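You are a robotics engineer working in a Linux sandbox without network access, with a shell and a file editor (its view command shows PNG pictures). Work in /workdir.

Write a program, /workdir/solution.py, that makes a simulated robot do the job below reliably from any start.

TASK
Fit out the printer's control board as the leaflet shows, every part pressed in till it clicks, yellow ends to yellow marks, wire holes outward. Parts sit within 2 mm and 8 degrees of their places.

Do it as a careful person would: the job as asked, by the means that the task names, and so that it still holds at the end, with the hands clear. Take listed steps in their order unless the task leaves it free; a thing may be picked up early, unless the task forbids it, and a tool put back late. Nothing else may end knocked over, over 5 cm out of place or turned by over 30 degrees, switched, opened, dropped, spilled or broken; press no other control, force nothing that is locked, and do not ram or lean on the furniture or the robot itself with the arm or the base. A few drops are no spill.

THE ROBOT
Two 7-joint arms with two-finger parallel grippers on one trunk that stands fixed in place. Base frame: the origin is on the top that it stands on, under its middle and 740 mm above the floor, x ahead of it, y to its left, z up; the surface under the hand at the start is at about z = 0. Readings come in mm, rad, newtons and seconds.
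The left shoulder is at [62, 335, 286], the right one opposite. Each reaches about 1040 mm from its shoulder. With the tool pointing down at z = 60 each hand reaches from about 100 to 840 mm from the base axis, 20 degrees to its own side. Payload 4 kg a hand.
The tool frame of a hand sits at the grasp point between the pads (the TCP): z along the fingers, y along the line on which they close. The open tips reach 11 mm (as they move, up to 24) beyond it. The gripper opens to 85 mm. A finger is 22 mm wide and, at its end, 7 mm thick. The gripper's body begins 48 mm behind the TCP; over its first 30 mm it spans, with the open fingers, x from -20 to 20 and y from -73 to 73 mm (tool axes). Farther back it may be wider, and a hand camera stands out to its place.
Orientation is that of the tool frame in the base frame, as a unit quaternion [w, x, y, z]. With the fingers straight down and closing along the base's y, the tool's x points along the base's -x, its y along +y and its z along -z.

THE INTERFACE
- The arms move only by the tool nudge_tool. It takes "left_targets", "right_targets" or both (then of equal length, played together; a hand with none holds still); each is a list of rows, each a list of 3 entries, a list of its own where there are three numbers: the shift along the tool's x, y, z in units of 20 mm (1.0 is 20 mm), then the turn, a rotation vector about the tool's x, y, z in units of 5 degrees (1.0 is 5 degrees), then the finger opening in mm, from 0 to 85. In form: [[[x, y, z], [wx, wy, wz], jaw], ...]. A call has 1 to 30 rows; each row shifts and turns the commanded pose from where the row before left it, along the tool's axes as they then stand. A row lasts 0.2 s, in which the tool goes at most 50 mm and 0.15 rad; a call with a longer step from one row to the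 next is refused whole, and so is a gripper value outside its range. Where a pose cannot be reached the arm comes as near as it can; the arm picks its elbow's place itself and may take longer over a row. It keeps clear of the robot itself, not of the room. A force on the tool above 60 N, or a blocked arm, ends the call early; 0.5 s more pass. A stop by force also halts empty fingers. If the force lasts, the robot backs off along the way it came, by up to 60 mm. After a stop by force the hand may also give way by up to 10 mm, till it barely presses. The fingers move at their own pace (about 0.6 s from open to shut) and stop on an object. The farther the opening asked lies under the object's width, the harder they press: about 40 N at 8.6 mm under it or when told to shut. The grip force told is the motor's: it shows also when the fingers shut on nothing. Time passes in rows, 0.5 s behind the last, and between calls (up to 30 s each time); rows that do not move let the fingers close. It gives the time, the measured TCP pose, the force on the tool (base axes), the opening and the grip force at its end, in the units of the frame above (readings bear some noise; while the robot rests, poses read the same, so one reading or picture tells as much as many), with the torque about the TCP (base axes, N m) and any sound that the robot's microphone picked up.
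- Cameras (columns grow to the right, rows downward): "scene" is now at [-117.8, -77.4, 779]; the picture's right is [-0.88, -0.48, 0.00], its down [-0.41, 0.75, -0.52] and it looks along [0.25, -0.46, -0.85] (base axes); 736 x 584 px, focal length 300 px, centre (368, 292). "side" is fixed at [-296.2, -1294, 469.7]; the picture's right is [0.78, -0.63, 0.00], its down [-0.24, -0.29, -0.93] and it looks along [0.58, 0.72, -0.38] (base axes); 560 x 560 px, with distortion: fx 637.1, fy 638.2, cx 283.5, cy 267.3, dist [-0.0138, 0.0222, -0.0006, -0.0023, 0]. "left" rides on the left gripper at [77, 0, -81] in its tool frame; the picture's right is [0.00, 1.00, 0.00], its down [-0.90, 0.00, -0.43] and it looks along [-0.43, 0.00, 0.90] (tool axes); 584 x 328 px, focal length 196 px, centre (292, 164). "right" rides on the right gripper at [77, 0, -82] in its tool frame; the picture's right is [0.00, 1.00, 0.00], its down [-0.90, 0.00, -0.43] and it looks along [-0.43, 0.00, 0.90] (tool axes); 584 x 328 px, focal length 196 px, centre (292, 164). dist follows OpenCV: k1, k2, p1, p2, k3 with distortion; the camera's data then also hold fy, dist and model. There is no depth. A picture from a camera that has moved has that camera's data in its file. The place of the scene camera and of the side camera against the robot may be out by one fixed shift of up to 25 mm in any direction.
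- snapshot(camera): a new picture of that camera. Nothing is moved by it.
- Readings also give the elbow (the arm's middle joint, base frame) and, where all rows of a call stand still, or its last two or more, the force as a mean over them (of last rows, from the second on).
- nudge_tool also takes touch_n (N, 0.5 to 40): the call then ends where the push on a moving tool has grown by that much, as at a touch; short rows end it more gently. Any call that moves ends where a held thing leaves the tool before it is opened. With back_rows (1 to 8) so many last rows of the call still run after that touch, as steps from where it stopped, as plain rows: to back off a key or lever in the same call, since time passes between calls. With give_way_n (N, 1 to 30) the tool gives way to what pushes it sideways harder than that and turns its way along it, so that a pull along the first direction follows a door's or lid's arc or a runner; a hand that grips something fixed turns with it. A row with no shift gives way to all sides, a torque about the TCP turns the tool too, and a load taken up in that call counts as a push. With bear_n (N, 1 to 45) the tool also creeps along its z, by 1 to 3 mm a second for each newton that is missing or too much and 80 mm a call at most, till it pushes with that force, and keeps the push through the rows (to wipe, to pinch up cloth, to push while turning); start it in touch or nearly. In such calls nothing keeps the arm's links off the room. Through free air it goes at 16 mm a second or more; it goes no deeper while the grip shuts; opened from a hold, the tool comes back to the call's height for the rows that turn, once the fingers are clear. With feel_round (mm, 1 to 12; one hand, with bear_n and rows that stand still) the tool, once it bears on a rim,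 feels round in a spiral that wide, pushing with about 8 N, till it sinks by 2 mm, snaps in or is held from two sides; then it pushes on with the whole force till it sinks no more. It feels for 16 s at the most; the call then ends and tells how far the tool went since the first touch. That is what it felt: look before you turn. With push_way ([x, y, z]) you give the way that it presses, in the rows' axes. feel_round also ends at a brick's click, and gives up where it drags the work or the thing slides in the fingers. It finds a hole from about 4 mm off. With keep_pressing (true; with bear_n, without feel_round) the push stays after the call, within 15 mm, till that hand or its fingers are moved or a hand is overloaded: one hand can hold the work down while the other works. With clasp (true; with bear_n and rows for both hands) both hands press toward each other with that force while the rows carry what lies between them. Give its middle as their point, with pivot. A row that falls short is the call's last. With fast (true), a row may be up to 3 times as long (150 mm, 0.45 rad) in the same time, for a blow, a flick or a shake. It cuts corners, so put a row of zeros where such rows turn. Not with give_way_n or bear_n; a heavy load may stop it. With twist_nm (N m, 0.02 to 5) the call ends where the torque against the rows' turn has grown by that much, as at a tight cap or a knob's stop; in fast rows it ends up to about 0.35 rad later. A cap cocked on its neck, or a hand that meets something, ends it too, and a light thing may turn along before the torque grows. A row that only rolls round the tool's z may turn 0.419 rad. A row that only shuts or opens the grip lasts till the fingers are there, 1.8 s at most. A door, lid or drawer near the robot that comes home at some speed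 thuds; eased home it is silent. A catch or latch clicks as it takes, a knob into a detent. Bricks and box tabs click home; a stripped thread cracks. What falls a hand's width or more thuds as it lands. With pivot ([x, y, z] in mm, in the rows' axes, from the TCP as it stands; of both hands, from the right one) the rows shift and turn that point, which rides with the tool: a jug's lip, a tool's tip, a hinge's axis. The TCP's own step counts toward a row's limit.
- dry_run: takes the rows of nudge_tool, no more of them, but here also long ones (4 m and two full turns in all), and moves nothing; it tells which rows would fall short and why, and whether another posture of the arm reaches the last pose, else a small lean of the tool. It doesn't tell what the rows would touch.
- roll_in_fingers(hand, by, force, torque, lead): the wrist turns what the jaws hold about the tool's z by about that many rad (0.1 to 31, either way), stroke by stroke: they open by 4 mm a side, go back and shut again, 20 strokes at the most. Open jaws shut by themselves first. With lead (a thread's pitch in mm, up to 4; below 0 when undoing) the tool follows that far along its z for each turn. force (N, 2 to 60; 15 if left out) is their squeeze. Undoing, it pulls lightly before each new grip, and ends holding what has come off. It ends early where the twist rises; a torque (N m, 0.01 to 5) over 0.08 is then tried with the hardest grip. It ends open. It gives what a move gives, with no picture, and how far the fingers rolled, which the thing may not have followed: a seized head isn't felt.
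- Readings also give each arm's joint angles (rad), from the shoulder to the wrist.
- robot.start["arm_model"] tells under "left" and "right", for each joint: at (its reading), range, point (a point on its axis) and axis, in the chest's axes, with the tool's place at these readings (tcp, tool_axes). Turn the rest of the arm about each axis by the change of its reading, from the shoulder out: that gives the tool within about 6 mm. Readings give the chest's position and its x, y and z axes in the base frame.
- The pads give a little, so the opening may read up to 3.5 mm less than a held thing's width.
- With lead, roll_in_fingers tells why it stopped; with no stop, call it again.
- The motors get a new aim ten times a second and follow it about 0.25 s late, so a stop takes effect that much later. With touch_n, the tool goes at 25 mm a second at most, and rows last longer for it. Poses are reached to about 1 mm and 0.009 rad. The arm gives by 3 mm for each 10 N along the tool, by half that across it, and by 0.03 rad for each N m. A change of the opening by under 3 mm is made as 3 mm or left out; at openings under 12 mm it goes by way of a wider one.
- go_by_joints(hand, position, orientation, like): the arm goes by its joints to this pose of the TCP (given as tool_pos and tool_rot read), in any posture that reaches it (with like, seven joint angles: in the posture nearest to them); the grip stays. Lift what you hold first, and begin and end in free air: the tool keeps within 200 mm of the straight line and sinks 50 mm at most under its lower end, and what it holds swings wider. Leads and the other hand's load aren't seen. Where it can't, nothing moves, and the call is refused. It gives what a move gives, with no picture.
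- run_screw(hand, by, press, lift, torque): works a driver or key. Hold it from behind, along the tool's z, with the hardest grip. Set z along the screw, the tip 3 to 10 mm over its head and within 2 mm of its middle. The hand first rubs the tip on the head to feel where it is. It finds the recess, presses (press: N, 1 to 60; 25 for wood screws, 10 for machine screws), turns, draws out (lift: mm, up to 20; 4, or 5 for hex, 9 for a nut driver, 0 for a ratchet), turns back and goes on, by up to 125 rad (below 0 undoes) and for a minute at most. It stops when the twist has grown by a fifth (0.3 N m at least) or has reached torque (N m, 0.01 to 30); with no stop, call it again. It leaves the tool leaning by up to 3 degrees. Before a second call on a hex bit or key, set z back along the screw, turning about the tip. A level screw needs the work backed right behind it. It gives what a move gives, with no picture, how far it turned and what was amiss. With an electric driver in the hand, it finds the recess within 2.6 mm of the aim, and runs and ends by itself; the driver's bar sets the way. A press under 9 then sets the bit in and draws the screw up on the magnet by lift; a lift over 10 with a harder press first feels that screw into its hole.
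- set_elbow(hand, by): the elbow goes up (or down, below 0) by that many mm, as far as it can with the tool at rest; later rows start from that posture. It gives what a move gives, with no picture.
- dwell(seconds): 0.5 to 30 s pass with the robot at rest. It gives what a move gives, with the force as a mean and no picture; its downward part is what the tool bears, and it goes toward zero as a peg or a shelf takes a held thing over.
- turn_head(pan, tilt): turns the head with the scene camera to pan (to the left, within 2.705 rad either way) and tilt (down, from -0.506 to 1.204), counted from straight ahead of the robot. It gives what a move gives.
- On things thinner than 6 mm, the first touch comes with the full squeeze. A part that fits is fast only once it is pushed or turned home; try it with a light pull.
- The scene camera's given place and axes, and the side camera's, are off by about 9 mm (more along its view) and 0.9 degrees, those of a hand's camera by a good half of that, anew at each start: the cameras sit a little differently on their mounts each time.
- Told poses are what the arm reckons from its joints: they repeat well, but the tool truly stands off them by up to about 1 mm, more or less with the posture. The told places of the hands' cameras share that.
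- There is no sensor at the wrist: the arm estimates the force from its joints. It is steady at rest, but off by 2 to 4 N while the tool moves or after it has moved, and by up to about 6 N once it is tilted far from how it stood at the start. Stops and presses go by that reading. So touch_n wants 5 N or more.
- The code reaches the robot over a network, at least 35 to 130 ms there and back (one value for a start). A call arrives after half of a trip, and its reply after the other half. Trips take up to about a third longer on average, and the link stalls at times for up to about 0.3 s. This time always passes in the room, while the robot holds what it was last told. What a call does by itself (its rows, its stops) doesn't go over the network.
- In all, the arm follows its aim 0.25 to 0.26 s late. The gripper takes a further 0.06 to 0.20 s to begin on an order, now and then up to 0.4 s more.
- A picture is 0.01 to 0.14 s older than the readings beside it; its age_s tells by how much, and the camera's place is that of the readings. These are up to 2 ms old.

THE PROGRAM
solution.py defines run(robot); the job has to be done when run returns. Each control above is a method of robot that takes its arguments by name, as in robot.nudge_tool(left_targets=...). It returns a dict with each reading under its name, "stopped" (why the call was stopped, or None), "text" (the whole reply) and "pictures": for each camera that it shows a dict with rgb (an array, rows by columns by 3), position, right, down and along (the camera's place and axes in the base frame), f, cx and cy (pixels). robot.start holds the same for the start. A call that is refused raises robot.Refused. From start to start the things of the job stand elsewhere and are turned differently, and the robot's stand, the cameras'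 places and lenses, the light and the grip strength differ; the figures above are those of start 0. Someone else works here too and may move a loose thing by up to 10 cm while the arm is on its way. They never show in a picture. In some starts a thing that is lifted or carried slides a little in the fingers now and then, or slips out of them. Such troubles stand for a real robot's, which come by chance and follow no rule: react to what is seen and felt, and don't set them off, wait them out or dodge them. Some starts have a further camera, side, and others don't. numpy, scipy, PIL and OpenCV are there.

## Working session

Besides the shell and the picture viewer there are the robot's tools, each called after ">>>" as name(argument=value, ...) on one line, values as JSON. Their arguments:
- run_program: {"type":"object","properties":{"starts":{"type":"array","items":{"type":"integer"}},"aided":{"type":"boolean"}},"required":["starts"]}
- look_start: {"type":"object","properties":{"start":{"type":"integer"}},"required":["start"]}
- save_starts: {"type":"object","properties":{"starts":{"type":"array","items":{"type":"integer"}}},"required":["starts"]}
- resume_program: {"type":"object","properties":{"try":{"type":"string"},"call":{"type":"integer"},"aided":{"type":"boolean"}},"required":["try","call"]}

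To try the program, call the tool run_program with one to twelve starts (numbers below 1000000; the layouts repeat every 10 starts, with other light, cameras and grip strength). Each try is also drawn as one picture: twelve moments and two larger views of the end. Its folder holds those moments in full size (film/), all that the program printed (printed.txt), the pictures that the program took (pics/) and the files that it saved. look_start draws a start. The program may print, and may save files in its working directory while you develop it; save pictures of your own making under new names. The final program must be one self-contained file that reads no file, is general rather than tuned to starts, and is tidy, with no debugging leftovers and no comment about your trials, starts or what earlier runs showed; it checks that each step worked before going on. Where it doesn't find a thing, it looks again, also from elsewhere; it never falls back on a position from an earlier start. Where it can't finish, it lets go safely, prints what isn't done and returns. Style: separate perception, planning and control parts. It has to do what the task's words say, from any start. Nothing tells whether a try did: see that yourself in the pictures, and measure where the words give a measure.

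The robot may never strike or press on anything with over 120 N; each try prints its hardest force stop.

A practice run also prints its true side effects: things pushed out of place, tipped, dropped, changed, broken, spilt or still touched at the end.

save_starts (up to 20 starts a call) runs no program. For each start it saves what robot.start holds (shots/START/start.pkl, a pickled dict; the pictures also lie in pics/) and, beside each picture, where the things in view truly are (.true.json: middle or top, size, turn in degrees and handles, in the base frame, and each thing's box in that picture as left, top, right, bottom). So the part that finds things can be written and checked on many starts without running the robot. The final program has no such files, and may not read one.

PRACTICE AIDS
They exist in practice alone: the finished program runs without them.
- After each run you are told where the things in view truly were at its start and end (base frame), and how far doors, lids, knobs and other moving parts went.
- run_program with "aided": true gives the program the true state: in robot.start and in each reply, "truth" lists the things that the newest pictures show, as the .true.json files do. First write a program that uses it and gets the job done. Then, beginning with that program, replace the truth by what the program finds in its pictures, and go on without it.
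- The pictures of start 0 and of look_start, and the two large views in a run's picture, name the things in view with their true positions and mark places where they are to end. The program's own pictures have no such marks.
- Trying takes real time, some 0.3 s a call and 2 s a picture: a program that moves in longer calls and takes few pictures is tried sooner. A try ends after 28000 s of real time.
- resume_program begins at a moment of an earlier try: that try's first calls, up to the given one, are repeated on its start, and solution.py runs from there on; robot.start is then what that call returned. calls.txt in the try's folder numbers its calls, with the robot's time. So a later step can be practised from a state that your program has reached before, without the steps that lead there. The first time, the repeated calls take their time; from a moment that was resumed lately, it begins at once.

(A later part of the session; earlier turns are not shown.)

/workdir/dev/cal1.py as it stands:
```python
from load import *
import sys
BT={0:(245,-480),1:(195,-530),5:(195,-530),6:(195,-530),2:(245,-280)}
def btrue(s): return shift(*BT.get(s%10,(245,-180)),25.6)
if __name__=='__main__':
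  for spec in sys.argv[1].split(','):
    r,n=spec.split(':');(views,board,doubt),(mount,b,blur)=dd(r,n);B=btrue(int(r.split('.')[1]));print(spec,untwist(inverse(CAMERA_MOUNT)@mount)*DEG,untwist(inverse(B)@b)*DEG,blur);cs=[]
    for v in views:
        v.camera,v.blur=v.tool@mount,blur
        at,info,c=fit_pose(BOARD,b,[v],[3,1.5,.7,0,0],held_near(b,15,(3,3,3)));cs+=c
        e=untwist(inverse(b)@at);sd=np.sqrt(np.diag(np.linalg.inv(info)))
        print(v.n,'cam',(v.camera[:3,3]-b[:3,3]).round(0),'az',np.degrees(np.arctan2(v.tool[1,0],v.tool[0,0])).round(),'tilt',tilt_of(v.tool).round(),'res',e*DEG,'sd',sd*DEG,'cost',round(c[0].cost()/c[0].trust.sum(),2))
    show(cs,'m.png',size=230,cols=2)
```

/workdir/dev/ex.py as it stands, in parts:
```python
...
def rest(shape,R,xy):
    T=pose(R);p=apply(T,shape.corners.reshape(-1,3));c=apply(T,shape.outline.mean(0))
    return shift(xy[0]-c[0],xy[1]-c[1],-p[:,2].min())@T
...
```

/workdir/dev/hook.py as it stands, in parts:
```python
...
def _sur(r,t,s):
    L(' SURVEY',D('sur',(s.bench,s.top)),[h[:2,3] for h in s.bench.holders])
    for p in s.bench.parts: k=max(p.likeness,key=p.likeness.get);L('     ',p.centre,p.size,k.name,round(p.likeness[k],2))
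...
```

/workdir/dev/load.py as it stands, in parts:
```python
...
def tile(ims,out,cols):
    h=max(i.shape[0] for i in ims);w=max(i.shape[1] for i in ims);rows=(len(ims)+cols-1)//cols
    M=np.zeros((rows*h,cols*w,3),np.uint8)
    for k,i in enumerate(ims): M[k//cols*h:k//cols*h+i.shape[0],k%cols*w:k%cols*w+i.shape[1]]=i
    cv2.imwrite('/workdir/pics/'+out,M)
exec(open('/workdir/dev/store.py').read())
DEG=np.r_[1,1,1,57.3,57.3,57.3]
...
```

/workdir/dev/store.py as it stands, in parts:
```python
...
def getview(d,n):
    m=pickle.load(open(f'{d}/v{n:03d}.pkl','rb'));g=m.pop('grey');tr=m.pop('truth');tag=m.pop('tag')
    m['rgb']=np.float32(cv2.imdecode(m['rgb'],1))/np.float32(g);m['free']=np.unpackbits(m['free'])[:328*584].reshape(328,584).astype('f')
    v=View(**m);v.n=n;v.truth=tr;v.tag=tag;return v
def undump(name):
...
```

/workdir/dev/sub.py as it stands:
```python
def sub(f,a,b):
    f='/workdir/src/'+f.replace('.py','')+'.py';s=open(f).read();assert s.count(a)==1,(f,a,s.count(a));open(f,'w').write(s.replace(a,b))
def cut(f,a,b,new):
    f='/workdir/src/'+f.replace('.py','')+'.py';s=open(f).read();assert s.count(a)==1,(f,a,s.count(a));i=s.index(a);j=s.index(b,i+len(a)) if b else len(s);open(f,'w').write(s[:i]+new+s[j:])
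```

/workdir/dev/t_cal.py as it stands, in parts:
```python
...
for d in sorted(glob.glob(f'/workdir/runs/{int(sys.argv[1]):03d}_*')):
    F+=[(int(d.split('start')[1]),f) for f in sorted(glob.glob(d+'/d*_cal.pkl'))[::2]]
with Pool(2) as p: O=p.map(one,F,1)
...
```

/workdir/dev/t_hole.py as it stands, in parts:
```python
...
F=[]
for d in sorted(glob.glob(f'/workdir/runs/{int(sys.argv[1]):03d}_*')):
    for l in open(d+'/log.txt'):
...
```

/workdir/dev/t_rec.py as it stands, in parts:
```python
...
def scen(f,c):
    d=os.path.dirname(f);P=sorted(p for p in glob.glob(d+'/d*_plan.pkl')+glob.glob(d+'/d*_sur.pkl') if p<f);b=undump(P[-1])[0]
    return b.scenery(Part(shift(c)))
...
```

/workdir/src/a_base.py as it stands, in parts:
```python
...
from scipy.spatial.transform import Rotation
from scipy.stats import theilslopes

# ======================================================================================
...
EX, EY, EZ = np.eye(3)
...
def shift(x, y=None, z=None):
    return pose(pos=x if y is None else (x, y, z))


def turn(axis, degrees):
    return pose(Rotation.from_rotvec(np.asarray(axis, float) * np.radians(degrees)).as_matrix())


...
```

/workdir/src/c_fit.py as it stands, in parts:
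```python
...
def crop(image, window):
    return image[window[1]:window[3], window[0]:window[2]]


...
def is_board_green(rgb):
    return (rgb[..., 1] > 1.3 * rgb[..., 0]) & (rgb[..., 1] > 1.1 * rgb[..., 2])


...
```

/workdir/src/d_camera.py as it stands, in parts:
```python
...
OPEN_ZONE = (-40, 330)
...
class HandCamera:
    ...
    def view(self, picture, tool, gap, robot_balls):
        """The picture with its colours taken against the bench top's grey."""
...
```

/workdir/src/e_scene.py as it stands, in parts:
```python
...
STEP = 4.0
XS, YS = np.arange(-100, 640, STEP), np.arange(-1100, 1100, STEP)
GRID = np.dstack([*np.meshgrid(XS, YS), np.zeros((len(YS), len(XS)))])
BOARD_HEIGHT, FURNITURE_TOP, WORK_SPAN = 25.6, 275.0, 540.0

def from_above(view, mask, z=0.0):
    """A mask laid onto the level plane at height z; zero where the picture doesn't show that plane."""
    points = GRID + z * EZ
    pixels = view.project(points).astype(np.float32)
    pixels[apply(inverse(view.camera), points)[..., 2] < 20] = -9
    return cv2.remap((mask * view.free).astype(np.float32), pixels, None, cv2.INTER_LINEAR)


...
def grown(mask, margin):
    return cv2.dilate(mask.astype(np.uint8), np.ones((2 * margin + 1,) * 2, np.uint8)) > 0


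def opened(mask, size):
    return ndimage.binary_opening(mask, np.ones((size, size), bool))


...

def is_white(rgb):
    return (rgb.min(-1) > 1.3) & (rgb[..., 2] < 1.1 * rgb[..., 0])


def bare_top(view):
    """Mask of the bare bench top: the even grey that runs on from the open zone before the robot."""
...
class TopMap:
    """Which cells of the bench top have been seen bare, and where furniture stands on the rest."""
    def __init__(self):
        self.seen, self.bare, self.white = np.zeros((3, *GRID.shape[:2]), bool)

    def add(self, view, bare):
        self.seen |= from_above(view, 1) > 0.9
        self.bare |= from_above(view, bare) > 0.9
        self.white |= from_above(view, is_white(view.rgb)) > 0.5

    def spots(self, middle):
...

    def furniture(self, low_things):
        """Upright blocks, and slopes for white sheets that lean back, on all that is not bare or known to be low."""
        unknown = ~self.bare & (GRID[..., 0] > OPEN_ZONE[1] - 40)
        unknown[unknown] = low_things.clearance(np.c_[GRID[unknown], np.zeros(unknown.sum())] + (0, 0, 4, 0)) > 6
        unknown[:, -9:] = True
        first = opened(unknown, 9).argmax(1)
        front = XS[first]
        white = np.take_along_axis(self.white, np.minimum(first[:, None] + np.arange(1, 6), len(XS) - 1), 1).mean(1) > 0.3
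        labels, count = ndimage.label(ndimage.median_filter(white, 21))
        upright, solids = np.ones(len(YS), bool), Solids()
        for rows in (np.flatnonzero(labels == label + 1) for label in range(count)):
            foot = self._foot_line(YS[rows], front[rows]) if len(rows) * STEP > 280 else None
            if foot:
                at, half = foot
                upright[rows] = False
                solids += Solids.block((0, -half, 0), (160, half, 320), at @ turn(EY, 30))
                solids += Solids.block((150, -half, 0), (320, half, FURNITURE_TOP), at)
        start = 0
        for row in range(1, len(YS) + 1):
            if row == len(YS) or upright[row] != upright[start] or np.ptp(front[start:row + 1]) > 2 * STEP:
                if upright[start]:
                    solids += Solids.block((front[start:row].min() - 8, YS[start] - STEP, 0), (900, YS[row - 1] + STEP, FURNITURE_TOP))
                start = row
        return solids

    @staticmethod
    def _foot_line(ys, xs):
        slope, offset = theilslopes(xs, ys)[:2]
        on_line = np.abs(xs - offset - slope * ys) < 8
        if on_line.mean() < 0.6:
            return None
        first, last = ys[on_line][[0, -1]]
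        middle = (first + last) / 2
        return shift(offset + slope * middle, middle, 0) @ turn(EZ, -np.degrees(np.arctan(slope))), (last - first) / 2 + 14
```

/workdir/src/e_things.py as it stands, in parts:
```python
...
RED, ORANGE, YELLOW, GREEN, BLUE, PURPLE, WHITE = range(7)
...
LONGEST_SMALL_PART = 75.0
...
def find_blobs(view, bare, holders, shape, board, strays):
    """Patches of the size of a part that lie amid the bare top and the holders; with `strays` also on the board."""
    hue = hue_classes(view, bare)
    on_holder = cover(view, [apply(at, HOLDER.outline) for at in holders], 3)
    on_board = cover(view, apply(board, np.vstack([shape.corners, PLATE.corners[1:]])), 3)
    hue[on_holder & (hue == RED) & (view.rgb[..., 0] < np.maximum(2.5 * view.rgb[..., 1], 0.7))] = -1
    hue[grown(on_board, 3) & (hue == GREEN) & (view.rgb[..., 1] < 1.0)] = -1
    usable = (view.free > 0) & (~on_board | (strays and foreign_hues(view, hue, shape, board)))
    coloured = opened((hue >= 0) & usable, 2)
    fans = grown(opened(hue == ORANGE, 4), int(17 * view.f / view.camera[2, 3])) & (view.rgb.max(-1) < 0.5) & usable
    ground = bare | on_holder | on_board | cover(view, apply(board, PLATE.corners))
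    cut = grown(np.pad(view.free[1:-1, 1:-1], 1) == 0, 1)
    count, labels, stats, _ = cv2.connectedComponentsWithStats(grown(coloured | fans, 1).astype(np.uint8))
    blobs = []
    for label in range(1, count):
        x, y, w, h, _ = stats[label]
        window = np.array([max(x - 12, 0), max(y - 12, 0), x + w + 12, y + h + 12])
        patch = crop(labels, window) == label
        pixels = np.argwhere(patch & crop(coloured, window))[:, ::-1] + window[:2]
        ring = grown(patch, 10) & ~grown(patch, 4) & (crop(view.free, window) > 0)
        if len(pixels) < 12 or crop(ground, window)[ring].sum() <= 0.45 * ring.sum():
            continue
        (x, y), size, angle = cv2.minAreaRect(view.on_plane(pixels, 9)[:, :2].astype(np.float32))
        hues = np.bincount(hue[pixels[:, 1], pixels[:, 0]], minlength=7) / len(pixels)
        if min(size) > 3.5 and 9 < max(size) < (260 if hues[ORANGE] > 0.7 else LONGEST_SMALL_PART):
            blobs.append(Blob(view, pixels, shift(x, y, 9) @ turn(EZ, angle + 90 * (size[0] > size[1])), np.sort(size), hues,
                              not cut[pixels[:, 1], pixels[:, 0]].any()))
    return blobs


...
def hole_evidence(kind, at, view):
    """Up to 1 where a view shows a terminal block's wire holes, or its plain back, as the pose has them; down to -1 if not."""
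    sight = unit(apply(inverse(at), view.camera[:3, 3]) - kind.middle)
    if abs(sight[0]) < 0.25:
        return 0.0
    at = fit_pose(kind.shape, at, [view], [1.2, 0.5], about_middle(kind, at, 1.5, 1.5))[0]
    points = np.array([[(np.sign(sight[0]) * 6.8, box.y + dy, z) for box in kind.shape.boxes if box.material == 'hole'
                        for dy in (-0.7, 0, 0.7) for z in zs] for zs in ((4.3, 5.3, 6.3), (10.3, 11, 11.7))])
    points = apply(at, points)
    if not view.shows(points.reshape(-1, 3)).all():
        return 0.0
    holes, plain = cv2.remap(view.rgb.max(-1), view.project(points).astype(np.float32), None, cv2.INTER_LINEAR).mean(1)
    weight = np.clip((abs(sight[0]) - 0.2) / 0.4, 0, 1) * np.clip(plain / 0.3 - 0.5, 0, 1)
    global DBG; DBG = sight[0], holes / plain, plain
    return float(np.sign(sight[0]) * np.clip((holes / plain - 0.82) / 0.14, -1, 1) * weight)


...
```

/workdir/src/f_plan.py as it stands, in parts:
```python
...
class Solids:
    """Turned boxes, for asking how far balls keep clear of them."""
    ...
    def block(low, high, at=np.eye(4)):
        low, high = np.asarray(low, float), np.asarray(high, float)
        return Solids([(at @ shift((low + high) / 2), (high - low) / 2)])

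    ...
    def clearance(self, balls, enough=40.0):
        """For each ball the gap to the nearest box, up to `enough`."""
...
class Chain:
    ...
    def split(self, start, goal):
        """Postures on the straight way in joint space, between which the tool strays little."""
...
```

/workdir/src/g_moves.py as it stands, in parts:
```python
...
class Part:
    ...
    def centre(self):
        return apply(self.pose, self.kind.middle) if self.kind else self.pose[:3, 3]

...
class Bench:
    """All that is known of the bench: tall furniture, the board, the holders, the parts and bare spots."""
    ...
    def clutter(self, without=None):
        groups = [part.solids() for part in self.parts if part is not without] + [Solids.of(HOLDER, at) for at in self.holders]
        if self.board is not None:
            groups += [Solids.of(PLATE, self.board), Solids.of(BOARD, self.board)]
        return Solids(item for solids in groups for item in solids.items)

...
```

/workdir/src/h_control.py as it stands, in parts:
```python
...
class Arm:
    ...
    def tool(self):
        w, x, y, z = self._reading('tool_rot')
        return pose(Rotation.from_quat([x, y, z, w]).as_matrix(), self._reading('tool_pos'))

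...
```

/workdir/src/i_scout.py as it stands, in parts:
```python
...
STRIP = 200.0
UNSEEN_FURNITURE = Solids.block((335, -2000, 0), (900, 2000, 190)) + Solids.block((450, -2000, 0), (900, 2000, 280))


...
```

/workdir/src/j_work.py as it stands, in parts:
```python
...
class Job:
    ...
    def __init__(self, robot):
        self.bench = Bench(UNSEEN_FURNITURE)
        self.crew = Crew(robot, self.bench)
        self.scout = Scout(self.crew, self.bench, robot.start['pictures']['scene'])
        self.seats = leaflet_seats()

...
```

```bash
cd /workdir && python3 - <<'E'
import sys;sys.path.insert(0,'/workdir/dev')
from sub import *
sub('e_things',"    global DBG; DBG = sight[0], holes / plain, plain\n","")
sub('e_things',"(holes / plain - 0.82) / 0.14","(holes / plain - 0.8) / 0.14")
E
cat > dev/fm.py <<'E'
# fm.py RUN [new] : top maps with furniture and the survey mosaic
from load import *
import sys,re
from cal1 import btrue
ims=[]
for d in sorted(glob.glob(f'/workdir/runs/{int(sys.argv[1]):03d}_*')):
    s=int(d.split('start')[1]);f=glob.glob(d+'/d*_sur.pkl')
    if not f: continue
    bench,top=undump(f[0]);mount=undump(sorted(glob.glob(d+'/d*_cal.pkl'))[1])[1][0]
    V=[getview(d,n) for n in range(1,12)];V=[replace(v,camera=v.tool@mount) for v in V if abs(v.camera[2,2])>.97 and v.camera[2,3]>300]
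    best=np.full(GRID.shape[:2],1e9);M=np.zeros((*GRID.shape[:2],3))
    for v in V:
        w=from_above(v,1)>.9;dist=np.where(w,abs(GRID[...,1]-v.camera[1,3]),1e9);im=np.dstack([from_above(v,v.rgb[...,i]) for i in range(3)]);m=dist<best;M[m]=im[m];best[m]=dist[m]
    M=(np.clip(M/2.2,0,1)**.8*255).astype('u1')[...,::-1].copy()
    if len(sys.argv)>2:
        top=TopMap()
        for v in V: top.add(v,bare_top(v))
        bench.parts=[p for p in bench.parts if p.centre[0]<330];bench.furniture=top.furniture(bench.clutter())
    for z,col in((10,(0,0,255)),(120,(0,255,255)),(230,(255,255,0))):
        ins=(bench.furniture.clearance(np.dstack([GRID[...,:2],np.full(GRID.shape[:2],z),np.zeros(GRID.shape[:2])]))<0).astype('u1')
        M[(ins>0)&(cv2.erode(ins,np.ones((3,3),'u1'))==0)]=col
    M[top.bare&grown(~top.bare,1)]=(0,200,0)
    rows=abs(YS-btrue(s)[1,3])<600;M=cv2.resize(M[rows].transpose(1,0,2)[::-1,::-1][:130],None,fx=2,fy=2,interpolation=cv2.INTER_NEAREST);cv2.putText(M,str(s),(5,250),0,.7,(0,255,255),2);ims.append(M)
tile(ims,'m.png',3)
E
cd dev; python3 fm.py 17
```

```text
(no output)
```

View /workdir/pics/m.png

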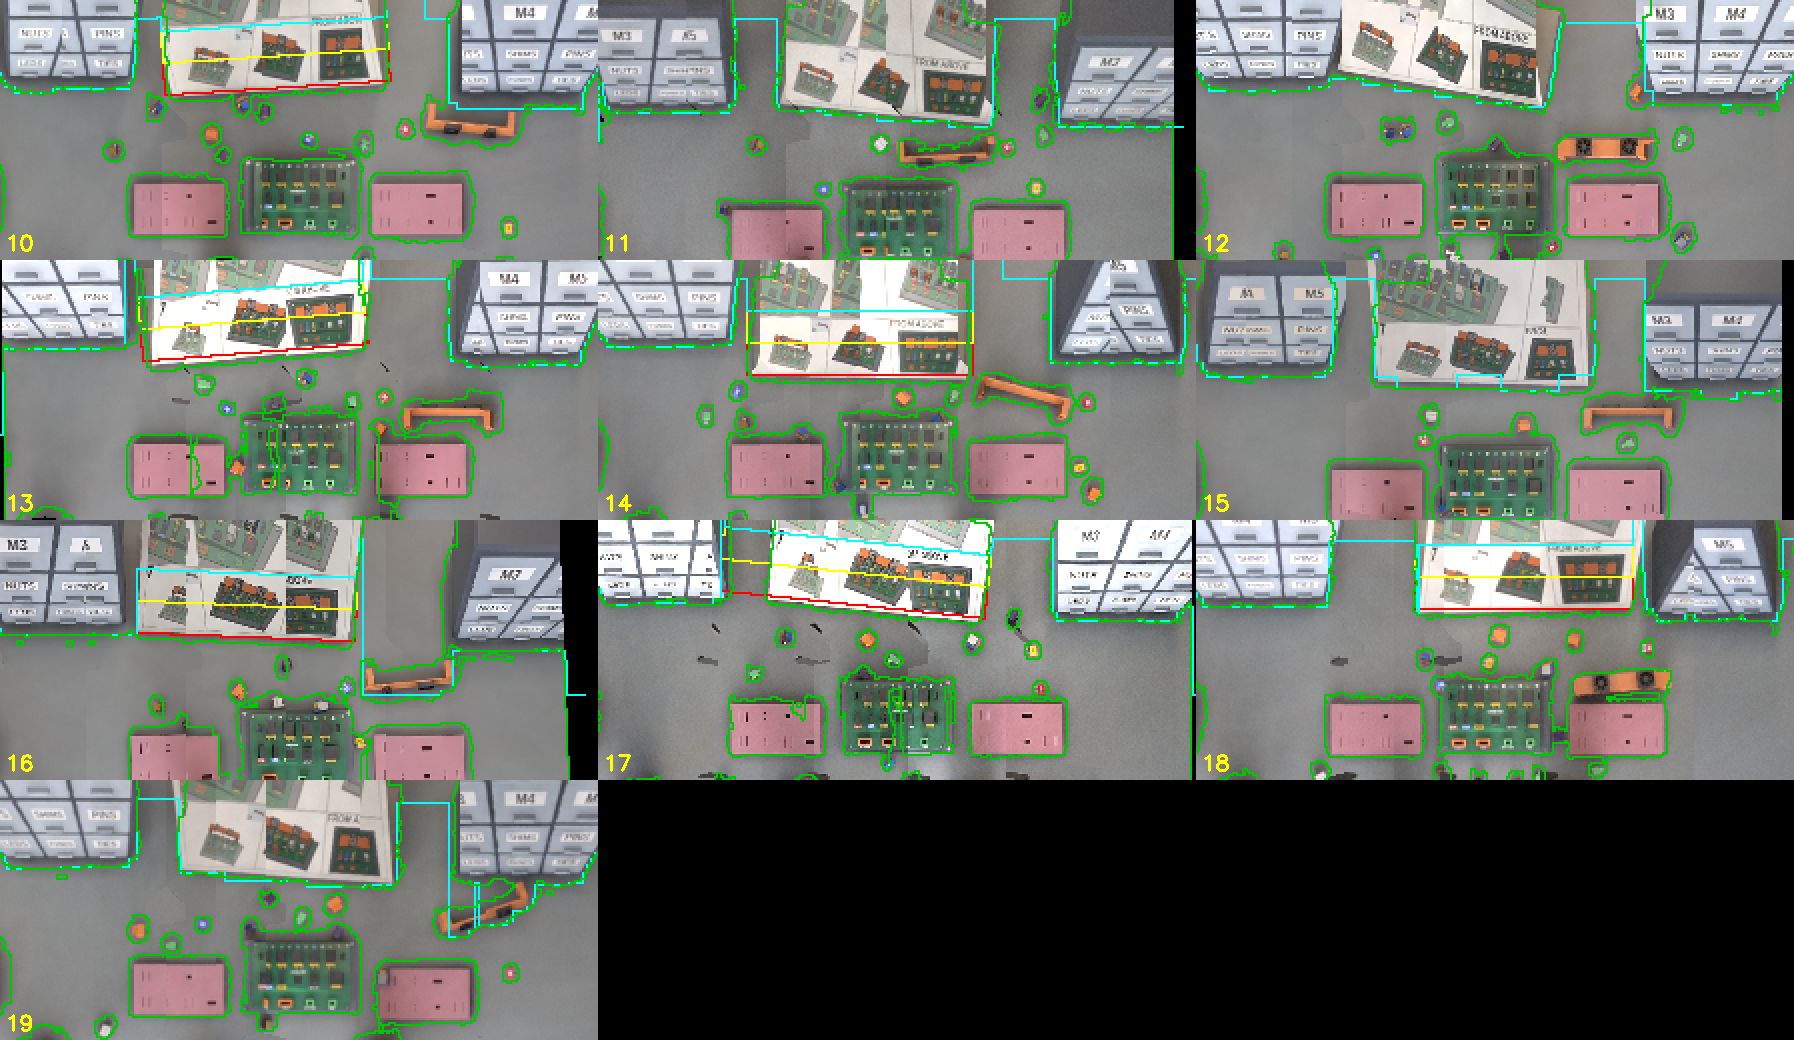

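```bash
cd /workdir && python3 - <<'E'
import sys;sys.path.insert(0,'/workdir/dev')
from sub import *
sub('e_scene','''        self.seen, self.bare, self.white = np.zeros((3, *GRID.shape[:2]), bool)''','''        self.seen, self.bare, self.green, self.orange = np.zeros((4, *GRID.shape[:2]), bool)''')
sub('e_scene','''        self.white |= from_above(view, is_white(view.rgb)) > 0.5
''','''        self.green |= from_above(view, is_board_green(view.rgb)) > 0.5
        self.orange |= from_above(view, is_orange(view.rgb)) > 0.5
''')
sub('e_scene','''def is_white(rgb):''','''def is_orange(rgb):
    r, g, b = np.moveaxis(rgb, -1, 0)
    return (r > 1.35 * g) & (g > 1.3 * b)


def is_white(rgb):''')
cut('e_scene','''    def furniture(self''',None,'''    def furniture(self, low_things):
        """Solids for all that is not bare or known to be low: a slope for the leaflet, upright blocks for the rest."""
        unknown = ~self.bare & (GRID[..., 0] > OPEN_ZONE[1] - 40)
        unknown[unknown] = low_things.clearance(np.c_[GRID[unknown], np.zeros(unknown.sum())] + (0, 0, 4, 0)) > 6
        upright, solids = np.ones(len(YS), bool), Solids()
        leaflet = self._leaflet(self._front(unknown))
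        if leaflet:
            at, half = leaflet
            upright = np.abs(YS - at[1, 3]) > half + 8
            solids += Solids.block((0, -half, 0), (160, half, 320), at @ turn(EY, 30))
            solids += Solids.block((150, -half - 20, 0), (320, half + 20, FURNITURE_TOP), at)
        front, start = self._front(unknown & ~grown(self.orange, 3)), 0
        for row in range(1, len(YS) + 1):
            if row == len(YS) or upright[row] != upright[start] or np.ptp(front[start:row + 1]) > 2 * STEP:
                if upright[start]:
                    solids += stepped_block(front[start:row].min() - 6, YS[start] - STEP, YS[row - 1] + STEP)
                start = row
        return solids

    @staticmethod
    def _front(unknown):
        """For each row of cells, how far ahead the first wide thing begins."""
        return XS[opened(unknown | (XS >= XS[-15]), 15).argmax(1)]

    def _leaflet(self, front):
        """The pose and half the length of the straight foot line under the leaflet's green pictures, or None."""
        behind = GRID[..., 0] - front[:, None]
        pictures = ndimage.uniform_filter1d((self.green & (behind > 0) & (behind < 160)).any(1) * 1.0, 101)
        if pictures.max() < 0.35:
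            return None
        middle = np.median(YS[pictures > 0.9 * pictures.max()])
        near, best = np.abs(YS - middle) < 170, (0, None)
        for slope, x in itertools.product(np.arange(-0.3, 0.3, 0.01), np.arange(front[near].min(), front[near].min() + 60, 2)):
            off = front - x - slope * (YS - middle)
            best = max(best, ((np.abs(off[near]) < 4).sum() - (off[near] < -8).sum(), (slope, x, off)), key=lambda b: b[0])
        if best[0] < 0.3 * near.sum():
            return None
        slope, x, off = best[1]
        labels, _ = ndimage.label(near | (np.abs(off) < 12))
        first, last = YS[(labels == labels[near][0]) & (np.abs(YS - middle) < 270)][[0, -1]]
        y = (first + last) / 2
        return shift(x + slope * (y - middle), y, 0) @ turn(EZ, -np.degrees(np.arctan(slope))), (last - first) / 2 + 12


def stepped_block(front, y0, y1):
    """Room for a drawer cabinet from `front` on, and for something taller that leans back."""
    return Solids.block((front, y0, 0), (900, y1, CABINET_TOP)) + Solids.block((front + 110, y0, 0), (900, y1, FURNITURE_TOP))
''')
sub('e_scene','BOARD_HEIGHT, FURNITURE_TOP, WORK_SPAN = 25.6, 275.0, 540.0','BOARD_HEIGHT, CABINET_TOP, FURNITURE_TOP, WORK_SPAN = 25.6, 190.0, 280.0, 540.0')
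sub('i_scout','UNSEEN_FURNITURE = Solids.block((335, -2000, 0), (900, 2000, 190)) + Solids.block((450, -2000, 0), (900, 2000, 280))\n','')
sub('j_work','Bench(UNSEEN_FURNITURE)','Bench(stepped_block(OPEN_ZONE[1] + 5, -2000, 2000))')
sub('a_base','from scipy.stats import theilslopes\n','')
sub('e_things','''        if len(pixels) < 12 or crop(ground, window)[ring].sum() <= 0.45 * ring.sum():
            continue
''','''        if len(pixels) < 12:
            continue
''')
sub('e_things','''        if min(size) > 3.5 and 9 < max(size) < (260 if hues[ORANGE] > 0.7 else LONGEST_SMALL_PART):
''','''        longest, open_share = (260, 0.25) if hues[ORANGE] > 0.7 else (LONGEST_SMALL_PART, 0.45)
        if min(size) > 3.5 and 9 < max(size) < longest and crop(ground, window)[ring].sum() > open_share * ring.sum():
''')
E
cd dev; sed -i 's/bench.parts=\[p for p in bench.parts if p.centre\[0\]<330\];//' fm.py; python3 fm.py 17 new
```

```text
(no output)
```

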